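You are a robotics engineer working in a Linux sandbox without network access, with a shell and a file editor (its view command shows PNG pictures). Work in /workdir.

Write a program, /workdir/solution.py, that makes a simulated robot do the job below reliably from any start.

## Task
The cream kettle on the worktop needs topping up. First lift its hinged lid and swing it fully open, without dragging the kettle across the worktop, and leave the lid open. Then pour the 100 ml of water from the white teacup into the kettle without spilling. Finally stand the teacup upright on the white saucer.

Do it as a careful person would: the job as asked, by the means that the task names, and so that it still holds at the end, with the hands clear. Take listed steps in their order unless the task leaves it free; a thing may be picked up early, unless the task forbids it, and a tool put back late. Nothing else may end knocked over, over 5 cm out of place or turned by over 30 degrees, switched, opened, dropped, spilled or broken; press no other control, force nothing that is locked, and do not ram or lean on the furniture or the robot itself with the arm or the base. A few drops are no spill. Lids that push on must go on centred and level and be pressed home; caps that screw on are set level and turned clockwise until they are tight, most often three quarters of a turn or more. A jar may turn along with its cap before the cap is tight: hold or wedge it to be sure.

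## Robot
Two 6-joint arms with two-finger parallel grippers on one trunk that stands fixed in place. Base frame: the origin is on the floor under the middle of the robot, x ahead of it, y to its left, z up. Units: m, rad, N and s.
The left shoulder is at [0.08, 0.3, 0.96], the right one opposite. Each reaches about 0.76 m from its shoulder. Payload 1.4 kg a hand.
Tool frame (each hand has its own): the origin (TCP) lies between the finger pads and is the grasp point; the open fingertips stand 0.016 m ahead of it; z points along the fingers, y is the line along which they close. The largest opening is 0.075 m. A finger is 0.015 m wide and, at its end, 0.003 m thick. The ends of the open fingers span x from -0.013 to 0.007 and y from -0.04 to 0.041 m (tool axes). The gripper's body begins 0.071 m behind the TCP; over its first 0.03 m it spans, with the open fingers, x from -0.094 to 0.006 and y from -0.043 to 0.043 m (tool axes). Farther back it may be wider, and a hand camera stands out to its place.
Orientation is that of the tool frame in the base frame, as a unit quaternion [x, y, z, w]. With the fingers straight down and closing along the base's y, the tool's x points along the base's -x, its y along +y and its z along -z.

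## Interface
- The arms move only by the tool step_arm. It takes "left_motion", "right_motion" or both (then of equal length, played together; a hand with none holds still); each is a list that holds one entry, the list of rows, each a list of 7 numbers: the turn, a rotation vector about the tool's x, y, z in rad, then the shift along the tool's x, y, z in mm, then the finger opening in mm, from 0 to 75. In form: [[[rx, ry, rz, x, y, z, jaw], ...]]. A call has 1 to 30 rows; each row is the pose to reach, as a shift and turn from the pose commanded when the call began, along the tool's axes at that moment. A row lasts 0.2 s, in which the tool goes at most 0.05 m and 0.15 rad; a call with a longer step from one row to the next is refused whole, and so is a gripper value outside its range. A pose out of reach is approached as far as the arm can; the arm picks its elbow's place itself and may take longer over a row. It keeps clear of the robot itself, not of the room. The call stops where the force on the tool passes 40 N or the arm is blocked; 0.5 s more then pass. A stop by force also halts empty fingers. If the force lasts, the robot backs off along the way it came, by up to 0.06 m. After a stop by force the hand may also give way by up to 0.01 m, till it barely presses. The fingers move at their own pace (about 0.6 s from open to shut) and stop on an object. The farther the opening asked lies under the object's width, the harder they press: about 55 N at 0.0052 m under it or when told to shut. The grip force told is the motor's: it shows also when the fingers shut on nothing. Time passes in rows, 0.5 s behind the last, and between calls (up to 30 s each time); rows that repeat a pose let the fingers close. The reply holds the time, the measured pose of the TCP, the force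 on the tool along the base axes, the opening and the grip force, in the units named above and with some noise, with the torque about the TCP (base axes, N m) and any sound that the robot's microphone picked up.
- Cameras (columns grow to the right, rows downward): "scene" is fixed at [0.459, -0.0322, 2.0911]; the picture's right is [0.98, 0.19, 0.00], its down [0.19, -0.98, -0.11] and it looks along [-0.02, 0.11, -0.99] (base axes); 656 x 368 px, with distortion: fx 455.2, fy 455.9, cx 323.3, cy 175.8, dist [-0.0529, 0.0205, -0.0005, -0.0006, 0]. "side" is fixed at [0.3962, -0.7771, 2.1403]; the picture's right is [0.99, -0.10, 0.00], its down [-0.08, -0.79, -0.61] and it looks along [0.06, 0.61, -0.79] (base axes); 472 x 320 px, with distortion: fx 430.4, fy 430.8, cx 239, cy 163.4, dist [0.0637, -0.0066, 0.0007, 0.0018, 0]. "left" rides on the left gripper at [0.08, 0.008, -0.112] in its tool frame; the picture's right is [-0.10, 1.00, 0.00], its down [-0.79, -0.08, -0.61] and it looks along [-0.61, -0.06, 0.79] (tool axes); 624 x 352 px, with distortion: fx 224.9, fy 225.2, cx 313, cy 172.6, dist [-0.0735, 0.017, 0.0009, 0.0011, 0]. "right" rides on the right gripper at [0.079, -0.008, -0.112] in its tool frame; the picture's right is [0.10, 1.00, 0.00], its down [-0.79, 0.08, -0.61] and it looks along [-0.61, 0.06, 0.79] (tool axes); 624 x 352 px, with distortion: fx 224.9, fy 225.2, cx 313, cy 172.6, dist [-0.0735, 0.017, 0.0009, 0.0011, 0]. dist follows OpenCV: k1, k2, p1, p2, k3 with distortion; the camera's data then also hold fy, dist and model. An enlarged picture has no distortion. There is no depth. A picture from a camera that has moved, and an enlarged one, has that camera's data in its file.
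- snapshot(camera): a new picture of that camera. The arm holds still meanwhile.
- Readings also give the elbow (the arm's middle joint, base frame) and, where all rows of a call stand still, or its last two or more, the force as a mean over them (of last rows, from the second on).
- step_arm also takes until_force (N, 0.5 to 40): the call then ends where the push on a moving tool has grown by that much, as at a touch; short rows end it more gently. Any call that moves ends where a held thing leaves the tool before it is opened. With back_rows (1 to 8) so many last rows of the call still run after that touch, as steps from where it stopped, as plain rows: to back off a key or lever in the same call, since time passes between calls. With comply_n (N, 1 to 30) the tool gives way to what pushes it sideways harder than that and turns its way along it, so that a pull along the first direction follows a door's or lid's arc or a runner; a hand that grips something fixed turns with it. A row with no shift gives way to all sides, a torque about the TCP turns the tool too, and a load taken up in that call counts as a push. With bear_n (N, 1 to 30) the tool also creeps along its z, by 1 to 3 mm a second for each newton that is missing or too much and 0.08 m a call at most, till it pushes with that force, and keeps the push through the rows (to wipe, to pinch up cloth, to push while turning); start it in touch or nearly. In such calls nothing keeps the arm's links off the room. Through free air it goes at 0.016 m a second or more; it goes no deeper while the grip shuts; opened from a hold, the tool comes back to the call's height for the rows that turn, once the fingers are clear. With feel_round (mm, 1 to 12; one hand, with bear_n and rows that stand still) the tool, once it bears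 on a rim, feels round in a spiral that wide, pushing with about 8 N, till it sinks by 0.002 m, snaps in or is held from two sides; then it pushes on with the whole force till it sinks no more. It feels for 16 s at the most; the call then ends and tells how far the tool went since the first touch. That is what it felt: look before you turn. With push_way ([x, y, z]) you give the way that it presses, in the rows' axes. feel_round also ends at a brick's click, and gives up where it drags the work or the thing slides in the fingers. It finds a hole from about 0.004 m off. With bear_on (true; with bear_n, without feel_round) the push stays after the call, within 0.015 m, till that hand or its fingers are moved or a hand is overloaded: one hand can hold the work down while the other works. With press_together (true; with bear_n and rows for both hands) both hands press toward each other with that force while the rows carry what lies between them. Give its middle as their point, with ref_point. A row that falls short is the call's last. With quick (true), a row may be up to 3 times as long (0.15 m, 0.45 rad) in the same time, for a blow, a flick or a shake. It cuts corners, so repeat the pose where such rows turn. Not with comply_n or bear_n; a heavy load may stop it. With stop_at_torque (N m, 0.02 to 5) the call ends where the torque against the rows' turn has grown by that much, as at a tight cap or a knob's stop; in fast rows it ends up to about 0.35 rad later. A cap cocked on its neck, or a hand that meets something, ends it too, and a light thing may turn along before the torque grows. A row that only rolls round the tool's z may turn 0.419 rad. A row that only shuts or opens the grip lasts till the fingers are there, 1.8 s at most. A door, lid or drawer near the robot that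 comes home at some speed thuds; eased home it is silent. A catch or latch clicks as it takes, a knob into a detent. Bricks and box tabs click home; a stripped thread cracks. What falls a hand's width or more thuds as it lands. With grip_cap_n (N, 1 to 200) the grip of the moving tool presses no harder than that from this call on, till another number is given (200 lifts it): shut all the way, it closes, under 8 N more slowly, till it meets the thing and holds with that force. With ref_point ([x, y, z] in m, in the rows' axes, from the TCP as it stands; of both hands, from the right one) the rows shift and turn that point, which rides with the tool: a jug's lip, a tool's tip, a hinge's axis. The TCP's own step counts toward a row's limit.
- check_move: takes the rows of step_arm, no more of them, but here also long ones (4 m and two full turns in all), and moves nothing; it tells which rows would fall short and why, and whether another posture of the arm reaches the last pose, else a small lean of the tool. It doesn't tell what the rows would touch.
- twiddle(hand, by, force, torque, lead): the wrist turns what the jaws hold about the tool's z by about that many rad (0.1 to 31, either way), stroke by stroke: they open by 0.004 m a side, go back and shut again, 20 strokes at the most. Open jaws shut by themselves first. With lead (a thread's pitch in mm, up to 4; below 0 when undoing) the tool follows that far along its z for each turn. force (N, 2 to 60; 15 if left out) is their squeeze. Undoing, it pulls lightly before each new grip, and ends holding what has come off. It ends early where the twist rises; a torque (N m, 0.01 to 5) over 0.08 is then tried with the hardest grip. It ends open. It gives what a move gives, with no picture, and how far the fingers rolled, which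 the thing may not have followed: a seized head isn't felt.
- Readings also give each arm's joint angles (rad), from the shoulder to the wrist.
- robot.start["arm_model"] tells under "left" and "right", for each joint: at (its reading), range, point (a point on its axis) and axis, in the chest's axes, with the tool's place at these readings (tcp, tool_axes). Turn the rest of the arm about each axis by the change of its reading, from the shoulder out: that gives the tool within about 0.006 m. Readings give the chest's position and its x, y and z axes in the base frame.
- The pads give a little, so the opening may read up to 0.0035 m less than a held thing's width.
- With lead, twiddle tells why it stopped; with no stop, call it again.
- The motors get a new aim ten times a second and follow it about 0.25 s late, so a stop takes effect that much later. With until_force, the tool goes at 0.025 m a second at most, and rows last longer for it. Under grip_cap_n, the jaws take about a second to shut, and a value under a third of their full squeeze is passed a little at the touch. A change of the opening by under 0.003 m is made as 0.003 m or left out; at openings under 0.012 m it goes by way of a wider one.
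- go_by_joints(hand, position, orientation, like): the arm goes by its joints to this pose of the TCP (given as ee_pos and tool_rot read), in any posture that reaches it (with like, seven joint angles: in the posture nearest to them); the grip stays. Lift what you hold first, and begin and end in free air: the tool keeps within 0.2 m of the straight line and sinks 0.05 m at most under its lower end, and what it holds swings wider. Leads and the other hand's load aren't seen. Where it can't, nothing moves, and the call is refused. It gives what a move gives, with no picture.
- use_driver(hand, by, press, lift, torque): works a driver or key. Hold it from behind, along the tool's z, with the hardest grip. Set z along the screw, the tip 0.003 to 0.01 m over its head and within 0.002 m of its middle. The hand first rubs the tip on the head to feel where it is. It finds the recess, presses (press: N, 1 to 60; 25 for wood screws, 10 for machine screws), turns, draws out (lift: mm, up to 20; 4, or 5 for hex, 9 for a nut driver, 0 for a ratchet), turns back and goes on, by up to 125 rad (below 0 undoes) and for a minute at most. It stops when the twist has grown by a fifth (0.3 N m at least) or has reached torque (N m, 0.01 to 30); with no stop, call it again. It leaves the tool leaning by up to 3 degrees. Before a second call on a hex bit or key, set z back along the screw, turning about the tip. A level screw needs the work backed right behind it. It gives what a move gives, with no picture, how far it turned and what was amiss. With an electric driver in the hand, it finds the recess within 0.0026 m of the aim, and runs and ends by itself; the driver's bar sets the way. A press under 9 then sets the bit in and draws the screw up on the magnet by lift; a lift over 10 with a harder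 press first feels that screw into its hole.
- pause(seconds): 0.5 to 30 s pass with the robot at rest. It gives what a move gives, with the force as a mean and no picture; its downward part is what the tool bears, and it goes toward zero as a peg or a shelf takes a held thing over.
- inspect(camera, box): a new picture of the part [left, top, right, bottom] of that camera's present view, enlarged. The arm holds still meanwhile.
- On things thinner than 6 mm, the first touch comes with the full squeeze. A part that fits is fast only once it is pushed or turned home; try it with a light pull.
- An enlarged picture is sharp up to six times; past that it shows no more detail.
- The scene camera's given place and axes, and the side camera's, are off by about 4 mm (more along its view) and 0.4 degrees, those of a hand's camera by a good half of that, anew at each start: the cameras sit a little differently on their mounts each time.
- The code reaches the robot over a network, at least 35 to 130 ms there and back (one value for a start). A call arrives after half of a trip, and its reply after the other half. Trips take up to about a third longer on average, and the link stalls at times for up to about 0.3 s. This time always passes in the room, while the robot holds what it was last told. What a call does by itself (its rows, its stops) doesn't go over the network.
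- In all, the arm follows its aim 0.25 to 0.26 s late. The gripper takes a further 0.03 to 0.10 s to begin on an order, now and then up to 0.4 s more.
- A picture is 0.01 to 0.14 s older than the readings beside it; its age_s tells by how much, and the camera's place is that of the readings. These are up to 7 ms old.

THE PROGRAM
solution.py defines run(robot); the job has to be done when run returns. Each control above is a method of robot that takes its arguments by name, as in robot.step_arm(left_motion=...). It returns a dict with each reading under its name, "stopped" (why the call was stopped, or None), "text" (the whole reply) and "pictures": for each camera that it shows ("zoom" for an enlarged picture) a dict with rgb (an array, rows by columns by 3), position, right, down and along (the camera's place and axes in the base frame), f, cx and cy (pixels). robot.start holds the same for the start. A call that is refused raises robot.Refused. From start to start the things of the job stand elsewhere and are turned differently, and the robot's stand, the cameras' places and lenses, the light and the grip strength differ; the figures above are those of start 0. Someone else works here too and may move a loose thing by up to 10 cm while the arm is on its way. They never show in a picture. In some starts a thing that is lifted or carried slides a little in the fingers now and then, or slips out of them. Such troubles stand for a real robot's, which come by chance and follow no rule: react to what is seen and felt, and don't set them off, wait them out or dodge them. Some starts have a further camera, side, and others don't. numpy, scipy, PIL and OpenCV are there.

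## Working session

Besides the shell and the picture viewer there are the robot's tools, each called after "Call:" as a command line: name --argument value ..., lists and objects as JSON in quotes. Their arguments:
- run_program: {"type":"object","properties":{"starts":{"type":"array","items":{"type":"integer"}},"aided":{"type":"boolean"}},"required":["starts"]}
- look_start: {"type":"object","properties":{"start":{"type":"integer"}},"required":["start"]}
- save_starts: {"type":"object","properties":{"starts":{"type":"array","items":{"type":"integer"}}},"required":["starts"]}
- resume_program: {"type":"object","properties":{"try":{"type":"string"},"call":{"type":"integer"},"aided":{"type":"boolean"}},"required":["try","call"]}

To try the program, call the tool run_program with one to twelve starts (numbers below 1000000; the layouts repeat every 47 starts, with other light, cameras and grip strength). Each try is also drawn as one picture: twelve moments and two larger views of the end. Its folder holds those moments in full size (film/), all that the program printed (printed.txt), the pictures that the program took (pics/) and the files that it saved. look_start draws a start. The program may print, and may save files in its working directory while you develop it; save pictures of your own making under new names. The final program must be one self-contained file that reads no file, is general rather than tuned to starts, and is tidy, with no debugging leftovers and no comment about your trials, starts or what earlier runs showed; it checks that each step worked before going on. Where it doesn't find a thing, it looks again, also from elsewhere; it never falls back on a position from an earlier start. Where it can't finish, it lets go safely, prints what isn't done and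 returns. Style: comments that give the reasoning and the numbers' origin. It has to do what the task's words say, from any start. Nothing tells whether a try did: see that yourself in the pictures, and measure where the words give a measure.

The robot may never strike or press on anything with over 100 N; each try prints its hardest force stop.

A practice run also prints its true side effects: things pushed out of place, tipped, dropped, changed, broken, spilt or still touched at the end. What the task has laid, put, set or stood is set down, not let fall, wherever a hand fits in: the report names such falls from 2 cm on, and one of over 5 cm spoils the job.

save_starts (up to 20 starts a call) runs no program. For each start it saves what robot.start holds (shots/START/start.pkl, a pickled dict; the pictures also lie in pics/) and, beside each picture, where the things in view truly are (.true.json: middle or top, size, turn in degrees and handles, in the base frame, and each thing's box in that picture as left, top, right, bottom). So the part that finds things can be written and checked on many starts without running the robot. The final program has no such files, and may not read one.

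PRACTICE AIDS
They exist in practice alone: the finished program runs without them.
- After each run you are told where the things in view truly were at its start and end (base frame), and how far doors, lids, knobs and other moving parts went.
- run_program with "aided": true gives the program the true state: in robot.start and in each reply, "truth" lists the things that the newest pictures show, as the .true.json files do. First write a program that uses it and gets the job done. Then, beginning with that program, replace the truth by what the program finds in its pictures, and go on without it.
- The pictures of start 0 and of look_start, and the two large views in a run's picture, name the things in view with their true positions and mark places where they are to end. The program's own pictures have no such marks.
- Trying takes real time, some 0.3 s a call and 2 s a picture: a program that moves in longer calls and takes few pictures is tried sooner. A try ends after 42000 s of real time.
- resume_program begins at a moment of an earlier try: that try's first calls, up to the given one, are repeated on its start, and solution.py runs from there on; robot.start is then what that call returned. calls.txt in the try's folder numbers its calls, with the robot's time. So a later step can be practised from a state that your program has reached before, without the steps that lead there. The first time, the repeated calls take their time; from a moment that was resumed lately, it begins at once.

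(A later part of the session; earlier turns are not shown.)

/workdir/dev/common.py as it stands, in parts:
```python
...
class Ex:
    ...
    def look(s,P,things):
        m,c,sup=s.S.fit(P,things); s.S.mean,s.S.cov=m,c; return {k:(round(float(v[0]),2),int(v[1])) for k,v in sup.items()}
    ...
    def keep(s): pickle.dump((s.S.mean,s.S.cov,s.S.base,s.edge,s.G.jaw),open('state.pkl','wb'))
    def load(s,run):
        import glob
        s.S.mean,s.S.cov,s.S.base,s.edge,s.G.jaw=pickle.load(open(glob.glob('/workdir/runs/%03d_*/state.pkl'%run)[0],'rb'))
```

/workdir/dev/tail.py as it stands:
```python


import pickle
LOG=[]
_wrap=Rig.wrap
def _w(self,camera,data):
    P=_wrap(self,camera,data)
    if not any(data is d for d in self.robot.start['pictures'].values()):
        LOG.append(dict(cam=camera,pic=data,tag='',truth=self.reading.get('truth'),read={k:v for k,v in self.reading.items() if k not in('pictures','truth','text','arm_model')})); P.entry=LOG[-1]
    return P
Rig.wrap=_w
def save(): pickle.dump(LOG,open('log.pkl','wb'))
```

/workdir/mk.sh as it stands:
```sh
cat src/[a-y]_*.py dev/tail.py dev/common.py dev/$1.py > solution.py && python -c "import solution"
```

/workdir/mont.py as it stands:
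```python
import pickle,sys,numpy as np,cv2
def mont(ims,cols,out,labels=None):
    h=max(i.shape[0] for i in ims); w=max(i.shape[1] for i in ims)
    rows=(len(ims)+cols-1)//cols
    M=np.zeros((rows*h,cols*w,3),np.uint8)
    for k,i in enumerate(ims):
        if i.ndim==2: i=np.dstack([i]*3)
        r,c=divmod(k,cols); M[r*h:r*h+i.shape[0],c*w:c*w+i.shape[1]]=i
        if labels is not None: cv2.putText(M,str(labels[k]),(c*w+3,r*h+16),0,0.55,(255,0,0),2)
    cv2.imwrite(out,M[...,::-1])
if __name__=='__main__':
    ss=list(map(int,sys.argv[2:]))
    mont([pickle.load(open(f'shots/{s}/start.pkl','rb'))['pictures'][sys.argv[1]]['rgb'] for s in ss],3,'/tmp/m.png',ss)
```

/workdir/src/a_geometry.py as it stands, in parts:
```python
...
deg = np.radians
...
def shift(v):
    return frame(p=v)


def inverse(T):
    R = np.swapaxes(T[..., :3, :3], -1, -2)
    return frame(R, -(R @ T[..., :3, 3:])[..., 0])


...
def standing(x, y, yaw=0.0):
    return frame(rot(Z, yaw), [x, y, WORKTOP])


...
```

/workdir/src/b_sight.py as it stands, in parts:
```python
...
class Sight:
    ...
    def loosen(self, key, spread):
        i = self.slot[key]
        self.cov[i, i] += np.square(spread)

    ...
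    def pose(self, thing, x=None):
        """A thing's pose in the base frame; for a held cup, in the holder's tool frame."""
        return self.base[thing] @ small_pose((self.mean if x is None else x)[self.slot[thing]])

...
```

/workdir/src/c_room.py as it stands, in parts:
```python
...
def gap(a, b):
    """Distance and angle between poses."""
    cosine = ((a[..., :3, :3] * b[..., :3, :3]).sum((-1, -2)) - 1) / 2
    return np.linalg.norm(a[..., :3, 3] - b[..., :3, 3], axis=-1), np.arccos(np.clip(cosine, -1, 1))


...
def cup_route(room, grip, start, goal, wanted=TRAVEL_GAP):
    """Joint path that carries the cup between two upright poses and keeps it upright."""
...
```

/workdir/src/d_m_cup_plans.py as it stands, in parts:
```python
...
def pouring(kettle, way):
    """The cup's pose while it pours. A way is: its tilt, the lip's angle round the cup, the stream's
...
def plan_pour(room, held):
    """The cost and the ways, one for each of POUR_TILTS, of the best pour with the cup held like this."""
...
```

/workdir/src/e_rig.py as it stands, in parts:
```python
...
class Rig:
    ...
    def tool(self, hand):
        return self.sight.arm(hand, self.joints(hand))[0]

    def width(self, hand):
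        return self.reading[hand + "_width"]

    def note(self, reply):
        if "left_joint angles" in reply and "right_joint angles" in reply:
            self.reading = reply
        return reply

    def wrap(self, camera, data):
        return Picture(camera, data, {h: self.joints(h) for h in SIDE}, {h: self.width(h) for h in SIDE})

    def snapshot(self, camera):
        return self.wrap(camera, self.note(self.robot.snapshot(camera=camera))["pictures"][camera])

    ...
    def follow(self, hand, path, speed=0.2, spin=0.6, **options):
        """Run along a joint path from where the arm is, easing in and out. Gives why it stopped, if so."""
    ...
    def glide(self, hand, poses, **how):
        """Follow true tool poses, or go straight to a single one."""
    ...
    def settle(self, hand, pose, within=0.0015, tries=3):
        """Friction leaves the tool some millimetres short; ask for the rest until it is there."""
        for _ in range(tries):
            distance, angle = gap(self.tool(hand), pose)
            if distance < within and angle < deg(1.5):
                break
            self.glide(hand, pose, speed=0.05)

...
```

View /tmp/m.png

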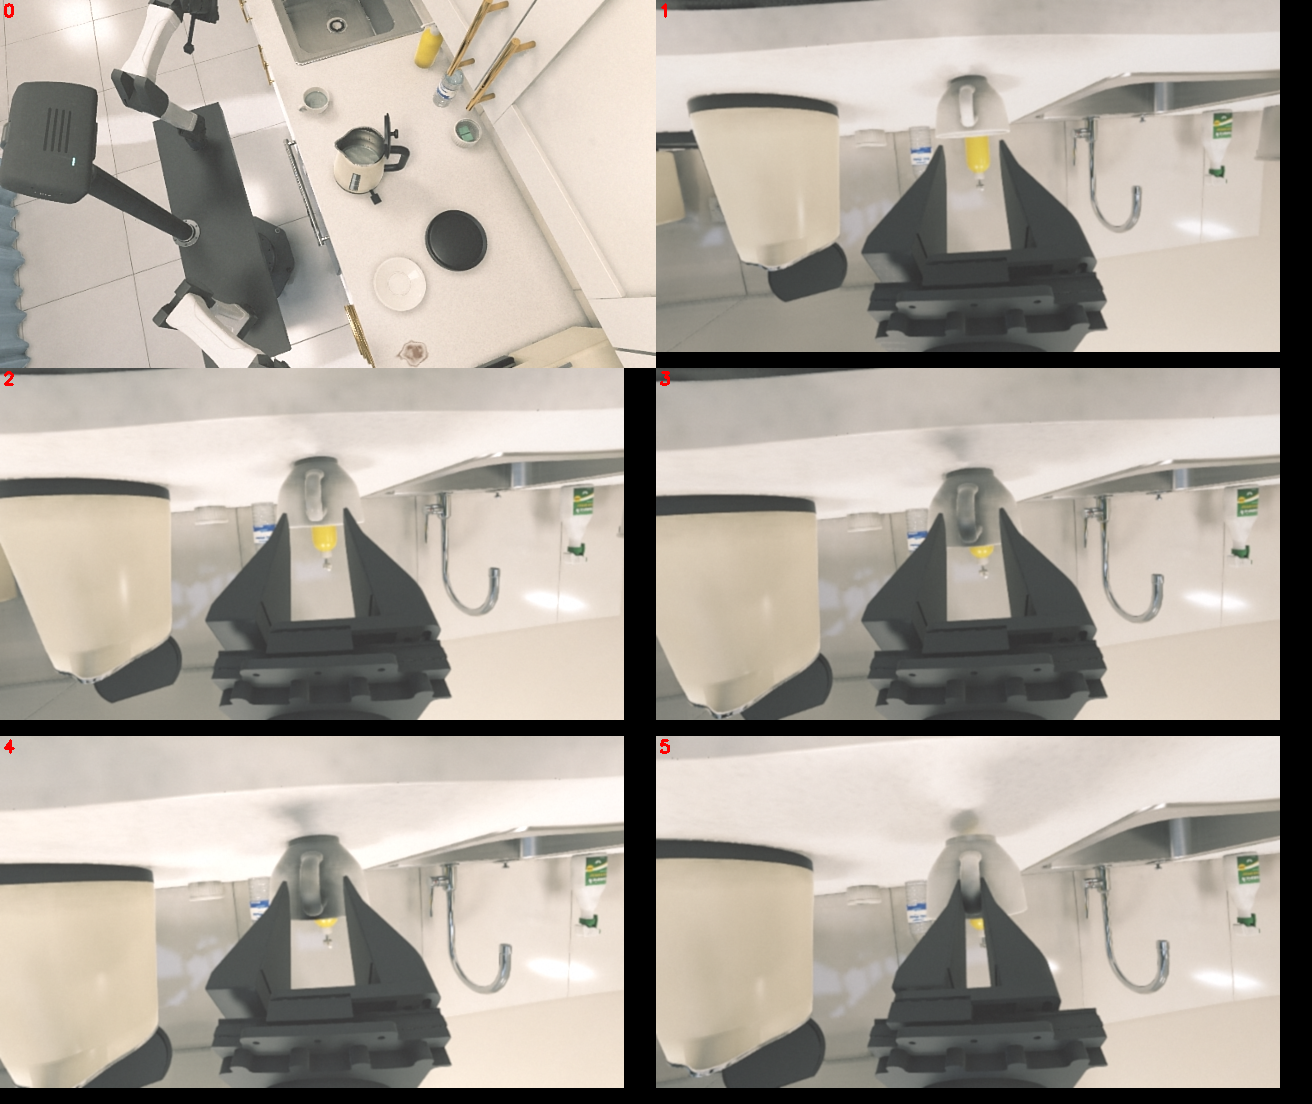

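```bash
cd /workdir && cat >> dev/common.py <<'E'
    def cupcmp(s,tag,h):
        G,S=s.G,s.S; r=G.note(s.robot.snapshot(camera='scene')); t=[t for t in r['truth'] if t['name']=='teacup']
        C=G.tool(h)@S.pose('cup'); c=C@[0.013,0,0.031,1]
        print(tag,'est',c[:3],'tilt %.1f'%np.degrees(np.arccos(C[2,2])),'true',t and (t[0]['centre'],t[0]['tilt']),G.width(h),[l for l in r['text'].split('\n') if not l.startswith(('left','right','chest','stop','time'))] or '')
E
cat > dev/ex13.py <<'E'
def run(robot):
  try:
    E=Ex(robot); G,S=E.G,E.S; E.load(27); h=S.holder='left'; held=S.pose('cup')
    C=G.tool(h)@held; G.glide(h,standing(*C[:2,3],np.arctan2(C[1,0],C[0,0]))@shift(.06*Z)@inverse(held),speed=.05); E.cupcmp('up',h)
    room=E.room(h); c,ways=plan_pour(room,held); print(c,np.round(ways*[57.3,57.3,57.3,1000,1000,1000]))
    K=S.pose('kettle'); path=cup_route(room,held,G.tool(h)@held,pouring(K,ways[0])); print(len(path))
    G.follow(h,path,speed=.1,spin=.35); print(gap(G.tool(h),pouring(K,ways[0])@inverse(held))); E.cupcmp('there',h)
    S.loosen((h,'play'),deg([.2,.3,.5,1.5,.5,.5])); print(E.look(G.snapshot(h),['kettle','cup']),S.mean[S.slot[h,'play']],S.mean[S.slot['cup']]); E.cupcmp('seen',h); held=S.pose('cup'); K=S.pose('kettle')
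    G.settle(h,pouring(K,ways[0])@inverse(held),within=.004); E.cupcmp('settled',h)
    for a,b in zip(ways,ways[1:]):
        poses=pouring(K,np.linspace(a,b,8))@inverse(held)
        G.glide(h,poses[1:],speed=.04,spin=.15); print((G.tool(h)[:3,3]-poses[-1,:3,3])*1000); E.cupcmp('%.0f'%np.degrees(b[0]),h)
        G.note(robot.inspect(camera='scene',box=[310,100,430,220])); G.wrap('scene',G.reading['pictures']['zoom'])
    G.note(robot.pause(seconds=2)); G.snapshot(h)
    G.glide(h,pouring(K,ways[::-1])@inverse(held),speed=.08,spin=.4); G.note(robot.inspect(camera='scene',box=[310,100,430,220])); G.wrap('scene',G.reading['pictures']['zoom']);G.snapshot(h)
    E.keep()
  finally: save()
E
sh mk.sh ex13
```

```text
(no output)
```

Call:
resume_program --try "runs/027_start33" --call 159 --aided true

```text
start 33: the program crashed; ended at 235 s after 12 calls; force stops 0; side effects: teacup is still touched; picture: runs/028_start33/film.png
truly, at the start (base frame, m): kettle lid middle [0.535, 0.001, 1.109], turned to -0.0 degrees (shut 0.0, open 82.0); teacup middle [0.469, 0.263, 0.941], turned -171.0 degrees; kettle middle [0.561, -0.009, 1.008], turned -21.0 degrees; saucer middle [0.519, -0.363, 0.92], turned 1.0 degrees; dishwasher start button middle [0.4, -0.17, 0.771], slid to -0.0 (shut 0.0, open 0.002); dishwasher power button middle [0.4, 0.17, 0.771], slid to -0.0 (shut 0.0, open 0.002); dishwasher program dial middle [0.391, 0.11, 0.777], turned to 0.0 degrees (shut 0.0, open 240.0); kettle switch middle [0.548, -0.108, 0.932], turned to -0.0 degrees (shut 0.0, open 14.0); top right waiters' station drawer middle [0.626, -0.472, 0.788], slid to 0.0 (shut 0.0, open 0.475); kettle base middle [0.728, -0.304, 0.921], turned -90.0 degrees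; second right waiters' station drawer middle [0.626, -0.472, 0.642], slid to 0.0 (shut 0.0, open 0.475)
truly, at the end (base frame, m): kettle lid middle [0.581, -0.018, 1.166], turned to 81.9 degrees (shut 0.0, open 82.0); teacup middle [0.482, -0.039, 1.16], turned 138.0 degrees; kettle middle [0.561, -0.01, 1.008], turned -22.0 degrees; saucer middle [0.519, -0.363, 0.92], turned 1.0 degrees; kettle switch middle [0.547, -0.109, 0.932], turned to 0.0 degrees (shut 0.0, open 14.0); dishwasher program dial middle [0.391, 0.11, 0.777], turned to 0.0 degrees (shut 0.0, open 240.0)
truly, parts that move: kettle lid turns from 0 (shut) to 82 (open) degrees: -0 at the start, -0 to 81.9 on the way, 81.9 at the end; dishwasher start button slides from 0 (shut) to 2 (open) mm: -0 at the start, -0 to -0 on the way, -0 at the end; dishwasher power button slides from 0 (shut) to 2 (open) mm: -0 at the start, -0 to -0 on the way, -0 at the end; dishwasher program dial turns from 0 (shut) to 240 (open) degrees: 0 at the start, 0 to 0 on the way, 0 at the end; kettle switch turns from 0 (shut) to 14 (open) degrees: -0 at the start, -0 to -0 on the way, 0 at the end; top right waiters' station drawer slides from 0 (shut) to 475 (open) mm: 0 at the start, 0 to 0 on the way, 0 at the end; second right waiters' station drawer slides from 0 (shut) to 475 (open) mm: 0 at the start, 0 to 0 on the way, 0 at the end
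up est [0.442 0.259 0.998] tilt 0.4 true ([0.456, 0.267, 0.997], 3) 0.0109 ['taken']
1.0203879776425628 [[ 16. 270.  50.   0.   0.  16.]
 [ 28. 270.  50.   0.   0.  16.]
 [ 42. 270.  50.   0.   0.  16.]
 [ 58. 270.  50.   0.   0.  16.]
 [ 78. 255.  50.   0.   0.  16.]
 [ 98. 240.  50. -10.   7.  16.]]
30
(np.float64(0.015728087890275983), np.float64(0.05438944952981254))
there est [ 0.469 -0.027  1.166] tilt 13.1 true ([0.477, -0.021, 1.162], 13) 0.0109 ['taken']
{'kettle': (0.6, 368), 'cup': (0.71, 164)} [-0.001  0.001  0.003  0.014  0.003 -0.003] [ 0.001 -0.001  0.001  0.007  0.017  0.015]
seen est [ 0.468 -0.024  1.161] tilt 13.0 true ([0.477, -0.021, 1.162], 13) 0.0109 ['taken']
settled est [ 0.478 -0.04   1.156] tilt 16.1 true ([0.485, -0.039, 1.157], 15) 0.0109 ['taken']
[ 0.836 -0.047 -1.571]
28 est [ 0.475 -0.04   1.158] tilt 27.7 true ([0.482, -0.039, 1.16], 27) 0.0109 ['taken']
Traceback (most recent call last):
  File "solution.py", line 1280, in run
    G.note(robot.inspect(camera='scene',box=[310,100,430,220])); G.wrap('scene',G.reading['pictures']['zoom'])
                                                                                ~~~~~~~~~~~~~~~~~~~~~^^^^^^^^
KeyError: 'zoom'
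```

```bash
cd /workdir && cat >> dev/common.py <<'E'
    def zoom(s,cam,box): s.G.wrap(cam,s.robot.inspect(camera=cam,box=box)['pictures']['zoom'])
E
sed -i "s/G.note(robot.inspect(camera='scene',box=\[310,100,430,220\])); G.wrap('scene',G.reading\['pictures'\]\['zoom'\])/E.zoom('scene',[300,110,420,230])/g; s/print(len(path))/print(K[:3,3])/" dev/ex13.py; sh mk.sh ex13
```

```text
(no output)
```

Call:
resume_program --try "runs/027_start33" --call 159 --aided true

```text
start 33: the program ran to its end; ended at 260 s after 30 calls; force stops 0; side effects: spilled 11 ml or g; teacup is still touched; something was spilt; picture: runs/029_start33/film.png
truly, at the start (base frame, m): kettle lid middle [0.535, 0.001, 1.109], turned to -0.0 degrees (shut 0.0, open 82.0); teacup middle [0.469, 0.263, 0.941], turned -171.0 degrees; kettle middle [0.561, -0.009, 1.008], turned -21.0 degrees; saucer middle [0.519, -0.363, 0.92], turned 1.0 degrees; dishwasher start button middle [0.4, -0.17, 0.771], slid to -0.0 (shut 0.0, open 0.002); dishwasher power button middle [0.4, 0.17, 0.771], slid to -0.0 (shut 0.0, open 0.002); dishwasher program dial middle [0.391, 0.11, 0.777], turned to 0.0 degrees (shut 0.0, open 240.0); kettle switch middle [0.548, -0.108, 0.932], turned to -0.0 degrees (shut 0.0, open 14.0); top right waiters' station drawer middle [0.626, -0.472, 0.788], slid to 0.0 (shut 0.0, open 0.475); kettle base middle [0.728, -0.304, 0.921], turned -90.0 degrees; second right waiters' station drawer middle [0.626, -0.472, 0.642], slid to 0.0 (shut 0.0, open 0.475)
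truly, at the end (base frame, m): kettle lid middle [0.581, -0.018, 1.166], turned to 81.9 degrees (shut 0.0, open 82.0); teacup middle [0.481, -0.031, 1.151], turned 137.0 degrees; kettle middle [0.561, -0.01, 1.008], turned -22.0 degrees; saucer middle [0.519, -0.363, 0.92], turned 1.0 degrees; kettle switch middle [0.547, -0.109, 0.932], turned to 0.0 degrees (shut 0.0, open 14.0); dishwasher program dial middle [0.391, 0.11, 0.777], turned to 0.0 degrees (shut 0.0, open 240.0)
truly, parts that move: kettle lid turns from 0 (shut) to 82 (open) degrees: -0 at the start, -0 to 81.9 on the way, 81.9 at the end; dishwasher start button slides from 0 (shut) to 2 (open) mm: -0 at the start, -0 to -0 on the way, -0 at the end; dishwasher power button slides from 0 (shut) to 2 (open) mm: -0 at the start, -0 to -0 on the way, -0 at the end; dishwasher program dial turns from 0 (shut) to 240 (open) degrees: 0 at the start, 0 to 0 on the way, 0 at the end; kettle switch turns from 0 (shut) to 14 (open) degrees: -0 at the start, -0 to -0 on the way, 0 at the end; top right waiters' station drawer slides from 0 (shut) to 475 (open) mm: 0 at the start, 0 to 0 on the way, 0 at the end; second right waiters' station drawer slides from 0 (shut) to 475 (open) mm: 0 at the start, 0 to 0 on the way, 0 at the end
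up est [0.443 0.261 0.998] tilt 0.5 true ([0.456, 0.267, 0.997], 3) 0.0109 ['taken']
1.0203879776425628 [[ 16. 270.  50.   0.   0.  16.]
 [ 28. 270.  50.   0.   0.  16.]
 [ 42. 270.  50.   0.   0.  16.]
 [ 58. 270.  50.   0.   0.  16.]
 [ 78. 255.  50.   0.   0.  16.]
 [ 98. 240.  50. -10.   7.  16.]]
[ 0.527 -0.004  0.91 ]
(np.float64(0.0192956631135359), np.float64(0.048714089757772056))
there est [ 0.469 -0.028  1.173] tilt 13.3 true ([0.476, -0.022, 1.168], 12) 0.0109 ['taken']
{'kettle': (0.64, 360), 'cup': (0.75, 160)} [-0.001 -0.     0.002  0.018  0.003 -0.003] [ 0.001 -0.001  0.001  0.006  0.024  0.017]
seen est [ 0.467 -0.025  1.167] tilt 13.0 true ([0.476, -0.022, 1.168], 12) 0.0109 ['taken']
settled est [ 0.478 -0.039  1.154] tilt 16.2 true ([0.487, -0.037, 1.155], 15) 0.0109 ['taken']
[ 0.489 -0.154  1.797]
28 est [ 0.475 -0.04   1.162] tilt 27.5 true ([0.482, -0.039, 1.163], 27) 0.0109 ['taken']
[ 2.913 -1.439  1.153]
42 est [ 0.477 -0.042  1.161] tilt 42.3 true ([0.485, -0.04, 1.163], 41) 0.0109 ['taken']
[ 1.926 -2.645  7.123]
58 est [ 0.478 -0.041  1.166] tilt 58.2 true ([0.486, -0.037, 1.169], 57) 0.0109 ['taken']
[-3.265  1.599  7.484]
78 est [ 0.48  -0.03   1.173] tilt 77.5 true ([0.488, -0.026, 1.176], 77) 0.0109 ['taken']
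[ 1.735 -1.582  2.255]
98 est [ 0.486 -0.014  1.177] tilt 97.2 true ([0.495, -0.01, 1.178], 97) 0.0109 ['taken']
```

```bash
cd /workdir && python - <<'E'
import pickle,cv2
from mont import mont
L=pickle.load(open('runs/029_start33/log.pkl','rb'))
print([(i,e['cam'],e['pic']['rgb'].shape) for i,e in enumerate(L)])
Z=[e['pic']['rgb'] for e in L if e['cam']=='scene']
mont([cv2.resize(z,(430,430)) for z in Z],3,'/tmp/m.png',[str(i) for i in range(len(Z))])
E
cat runs/029_start33/calls.txt | tail -30 | tr '\n' ';'
```

```text
[(0, 'left', (352, 624, 3)), (1, 'scene', (373, 656, 3)), (2, 'scene', (373, 656, 3)), (3, 'scene', (373, 656, 3)), (4, 'scene', (373, 656, 3)), (5, 'scene', (373, 656, 3)), (6, 'left', (352, 624, 3)), (7, 'scene', (373, 656, 3)), (8, 'left', (352, 624, 3))]
160 222.1 s step_arm;161 222.1 s snapshot;162 228.7 s step_arm;163 228.7 s snapshot;164 228.8 s snapshot;165 229.4 s snapshot;166 231.0 s step_arm;167 232.4 s step_arm;168 233.8 s step_arm;169 233.8 s snapshot;170 236.4 s step_arm;171 236.4 s snapshot;172 236.5 s inspect;173 239.5 s step_arm;174 239.5 s snapshot;175 239.6 s inspect;176 242.6 s step_arm;177 242.6 s snapshot;178 242.7 s inspect;179 247.1 s step_arm;180 247.1 s snapshot;181 247.2 s inspect;182 251.6 s step_arm;183 251.7 s snapshot;184 251.7 s inspect;185 254.3 s pause;186 254.3 s snapshot;187 259.7 s step_arm;188 259.8 s inspect;189 259.9 s snapshot;
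```

View /tmp/m.png

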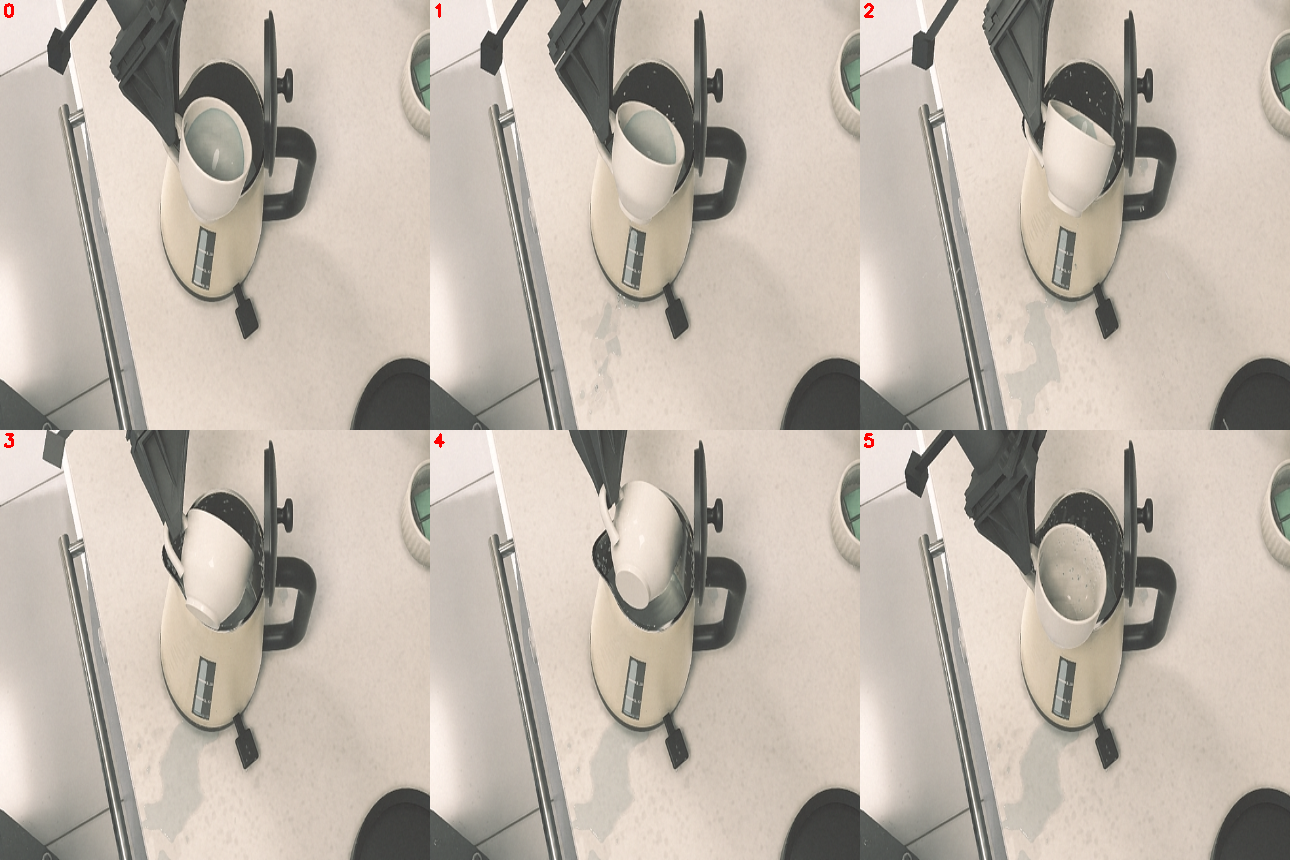

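```bash
cd /workdir && wc -l src/*.py dev/*.py && cat src/a_geometry.py
```

```text
  177 src/a_geometry.py
  430 src/b_sight.py
  232 src/c_room.py
  152 src/d_l_lid_plans.py
  125 src/d_m_cup_plans.py
   94 src/e_rig.py
   46 dev/common.py
   17 dev/ex1.py
   18 dev/ex10.py
   12 dev/ex11.py
   16 dev/ex12.py
   17 dev/ex13.py
   44 dev/ex2.py
   41 dev/ex3.py
   20 dev/ex4.py
   34 dev/ex5.py
   37 dev/ex6.py
    8 dev/ex7.py
   16 dev/ex8.py
   18 dev/ex9.py
   59 dev/kin.py
   12 dev/tail.py
 1625 total
"""Top up the kettle from the teacup, then stand the teacup on the saucer.

The joint readings put the hands several degrees from where they really are, so one estimate
(class Sight) holds the places of the things together with the errors of joints and cameras, and
every picture improves it. The reach is short for this job, so each grip is chosen by trying many
against the arm's kinematics and a model of the room. Units: m, rad, N, in the base frame.
"""
import cv2
import numpy as np
from scipy.spatial.transform import Rotation

X, Y, Z = np.eye(3)
deg = np.radians


# ---------------------------------------------------------------------------- geometry

def unit(v):
    v = np.asarray(v, float)
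    return v / np.maximum(np.linalg.norm(v, axis=-1, keepdims=True), 1e-12)


def rot(axis, angle):
    """Rotation matrices about unit axes; both arguments broadcast."""
    axis, angle = np.asarray(axis, float), np.asarray(angle, float)[..., None, None]
    k = np.cross(np.eye(3), axis[..., None, :])
    return np.eye(3) + np.sin(angle) * k + (1 - np.cos(angle)) * (k @ k)


def from_vector(v):
    return rot(unit(v), np.linalg.norm(v, axis=-1))


def to_vector(R):
    return Rotation.from_matrix(R).as_rotvec()


def frame(R=np.eye(3), p=(0.0, 0.0, 0.0)):
    """4 x 4 poses from rotations and positions; both arguments broadcast."""
    R, p = np.asarray(R, float), np.asarray(p, float)
    T = np.zeros(np.broadcast_shapes(R.shape[:-2], p.shape[:-1]) + (4, 4))
    T[..., :3, :3], T[..., :3, 3], T[..., 3, 3] = R, p, 1.0
    return T


def shift(v):
    return frame(p=v)


def inverse(T):
    R = np.swapaxes(T[..., :3, :3], -1, -2)
    return frame(R, -(R @ T[..., :3, 3:])[..., 0])


def carry(T, points):
    """Points (n, 3) taken through poses (..., 4, 4)."""
    return points @ np.swapaxes(T[..., :3, :3], -1, -2) + T[..., None, :3, 3]


def small_pose(six):
    return frame(from_vector(six[3:]), six[:3])


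def heading(angle):
    angle = np.asarray(angle, float)
    return np.stack([np.cos(angle), np.sin(angle), np.zeros_like(angle)], -1)


def aim(azimuth, tilt, roll):
    """Tool axes whose fingers lean by tilt from straight down toward azimuth."""
    return rot(Z, azimuth) @ rot(Y, np.pi - np.asarray(tilt)) @ rot(Z, roll)


def grid(*axes):
    return [a.ravel() for a in np.meshgrid(*axes, indexing="ij")]


# ---------------------------------------------------------------------------- the arms
# Lengths, the forearm's bend and the joint ranges are those of robot.start["arm_model"], without
# its third joint, which doesn't move. The right arm is the left one mirrored.

SIDE = {"left": 1.0, "right": -1.0}
ARM_FOOT = np.array([0.06, 0.3, 0.96])
SHOULDER_OUT, UPPER_ARM, FOREARM, WRIST_LINK, FOREARM_BEND = 0.02, 0.264, 0.2522, 0.0741, 0.2402
WRIST_TO_TCP = np.array([0.044, 0.0, 0.1663])
JOINT_LOW = np.array([-2.583, -1.536, 0.035, -1.536, 0.035, -2.059])
JOINT_HIGH = np.array([3.019, 2.059, 3.054, 1.536, 3.107, 2.059])
LEAST_ELBOW = 0.25      # a straighter elbow gains under 4 mm of reach and tracks badly
JAW_OPEN = 0.075


def forward(hand, q):
    """Tool pose, the points shoulder / elbow / first and second wrist joint, and the latter's axis."""
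    q, s = np.asarray(q, float), SIDE[hand]
    swing = rot(Z, -s * q[..., 0])
    out = swing[..., 0]

    def link(length, pitch):
        return length * (np.sin(pitch)[..., None] * out + np.cos(pitch)[..., None] * Z)

    pitch = q[..., 1] + q[..., 2] + q[..., 3]
    shoulder = ARM_FOOT * [1, s, 1] + SHOULDER_OUT * out
    elbow = shoulder + link(UPPER_ARM, q[..., 1])
    wrist1 = elbow + link(FOREARM, q[..., 1] + q[..., 2] - FOREARM_BEND)
    wrist2 = wrist1 + link(WRIST_LINK, pitch)
    R = swing @ rot(Y, pitch) @ rot(X, -s * (q[..., 4] - np.pi / 2)) @ rot(Z, -s * q[..., 5])
    return (frame(R, wrist2 + R @ WRIST_TO_TCP), np.stack([shoulder, elbow, wrist1, wrist2], -2),
            link(1.0, pitch - np.pi / 2))


def solve(hand, T):
    """Joint angles for tool poses (elbow up), and how far (rad) they keep from the arm's limits."""
    s, R = SIDE[hand], T[..., :3, :3]
    wrist = T[..., :3, 3] - R @ WRIST_TO_TCP - ARM_FOOT * [1, s, 1]
    azimuth = np.arctan2(wrist[..., 1], wrist[..., 0])
    M = rot(Z, -azimuth) @ R
    pitch = (np.arctan2(M[..., 0, 2], M[..., 2, 2]) + 0.8) % (2 * np.pi) - 0.8
    out = np.hypot(wrist[..., 0], wrist[..., 1]) - SHOULDER_OUT - WRIST_LINK * np.sin(pitch)
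    up = wrist[..., 2] - WRIST_LINK * np.cos(pitch)
    cosine = (out ** 2 + up ** 2 - UPPER_ARM ** 2 - FOREARM ** 2) / (2 * UPPER_ARM * FOREARM)
    bend = np.arccos(np.clip(cosine, -1, 1))
    lift = np.arctan2(out, up) - np.arctan2(FOREARM * np.sin(bend), UPPER_ARM + FOREARM * np.cos(bend))
    elbow = bend + FOREARM_BEND
    q = np.stack([-s * azimuth, lift, elbow, pitch - lift - elbow,
                  np.pi / 2 + s * np.arcsin(np.clip(M[..., 1, 2], -1, 1)),
                  -s * np.arctan2(M[..., 1, 0], M[..., 1, 1])], -1)
    room = np.minimum(q - JOINT_LOW, JOINT_HIGH - q).min(-1)
    return q, np.minimum(room, bend - LEAST_ELBOW - np.maximum(cosine - 1, 0))


# ---------------------------------------------------------------------------- the things
# Sizes were measured in enlarged pictures, to about 1 mm. Each thing's own frame stands on its
# axis at its foot, with x toward its handle.

WORKTOP = 0.91
KETTLE_FOOT_R, KETTLE_FOOT, KETTLE_TOP_R, KETTLE_TOP = 0.078, 0.0134, 0.059, 0.196
KETTLE_HANDLE = np.array([[0.063, 0, 0.177], [0.096, 0, 0.180], [0.113, 0, 0.173], [0.121, 0, 0.159],
                          [0.127, 0, 0.072], [0.1235, 0, 0.0575], [0.112, 0, 0.046], [0.081, 0, 0.036]])
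KETTLE_HANDLE_R = 0.0113
SPOUT_TIP = np.array([-0.082, 0.0, 0.197])
SWITCH_YAW = deg(-60)
SWITCH = 0.1125 * heading(SWITCH_YAW) + 0.021 * Z
HINGE = np.array([0.058, 0.0, 0.199])
LID_R, LID_FRONT = 0.059, -0.042        # the lid is round, but cut straight at the spout
LID_PROFILE = [(0.058, 0.1955), (LID_R, 0.1994), (0.052, 0.2024), (0.04, 0.2045), (0.022, 0.2063), (0.0, 0.207)]
LID_OPEN = deg(82)
KNOB, KNOB_R, KNOB_HALF = np.array([-0.015, 0.0, 0.221]), 0.0117, 0.0043
CUP_R, CUP_TOP, CUP_WALL = 0.0427, 0.062, 0.003
CUP_PROFILE = [(0.022, 0.0), (0.0277, 0.010), (0.0344, 0.019), (0.0392, 0.029), (0.0412, 0.043), (CUP_R, CUP_TOP)]
CUP_HANDLE = np.array([[0.044, 0, 0.053], [0.055, 0, 0.055], [0.064, 0, 0.046], [0.063, 0, 0.034],
                       [0.054, 0, 0.026], [0.035, 0, 0.018]])
CUP_HANDLE_R, CUP_HANDLE_HALF_WIDTH = 0.0035, 0.0056
SAUCER_R, SAUCER_TOP, WELL_R, WELL_FLOOR = 0.0747, 0.0185, 0.032, 0.009


def standing(x, y, yaw=0.0):
    return frame(rot(Z, yaw), [x, y, WORKTOP])


def lid_swing(angle):
    """Pose of the lid in the kettle's frame (identity when shut)."""
    return shift(HINGE) @ frame(rot(Y, angle)) @ shift(-HINGE)


def turned(profile, n=48, centre=(0.0, 0.0, 0.0)):
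    """Points of a solid of revolution with these (radius, height) pairs."""
    ring = heading(np.arange(n) * 2 * np.pi / n)
    return np.concatenate([r * ring + z * Z for r, z in profile]) + centre


def rod(a, b, radii):
    ball = turned([(np.cos(e), np.sin(e)) for e in deg([-90, -60, -30, 0, 30, 60, 90])], 12) * radii
    return np.concatenate([a + ball, b + ball])


def block(xs, ys, zs):
    return np.stack(grid(xs, ys, zs), -1)
```

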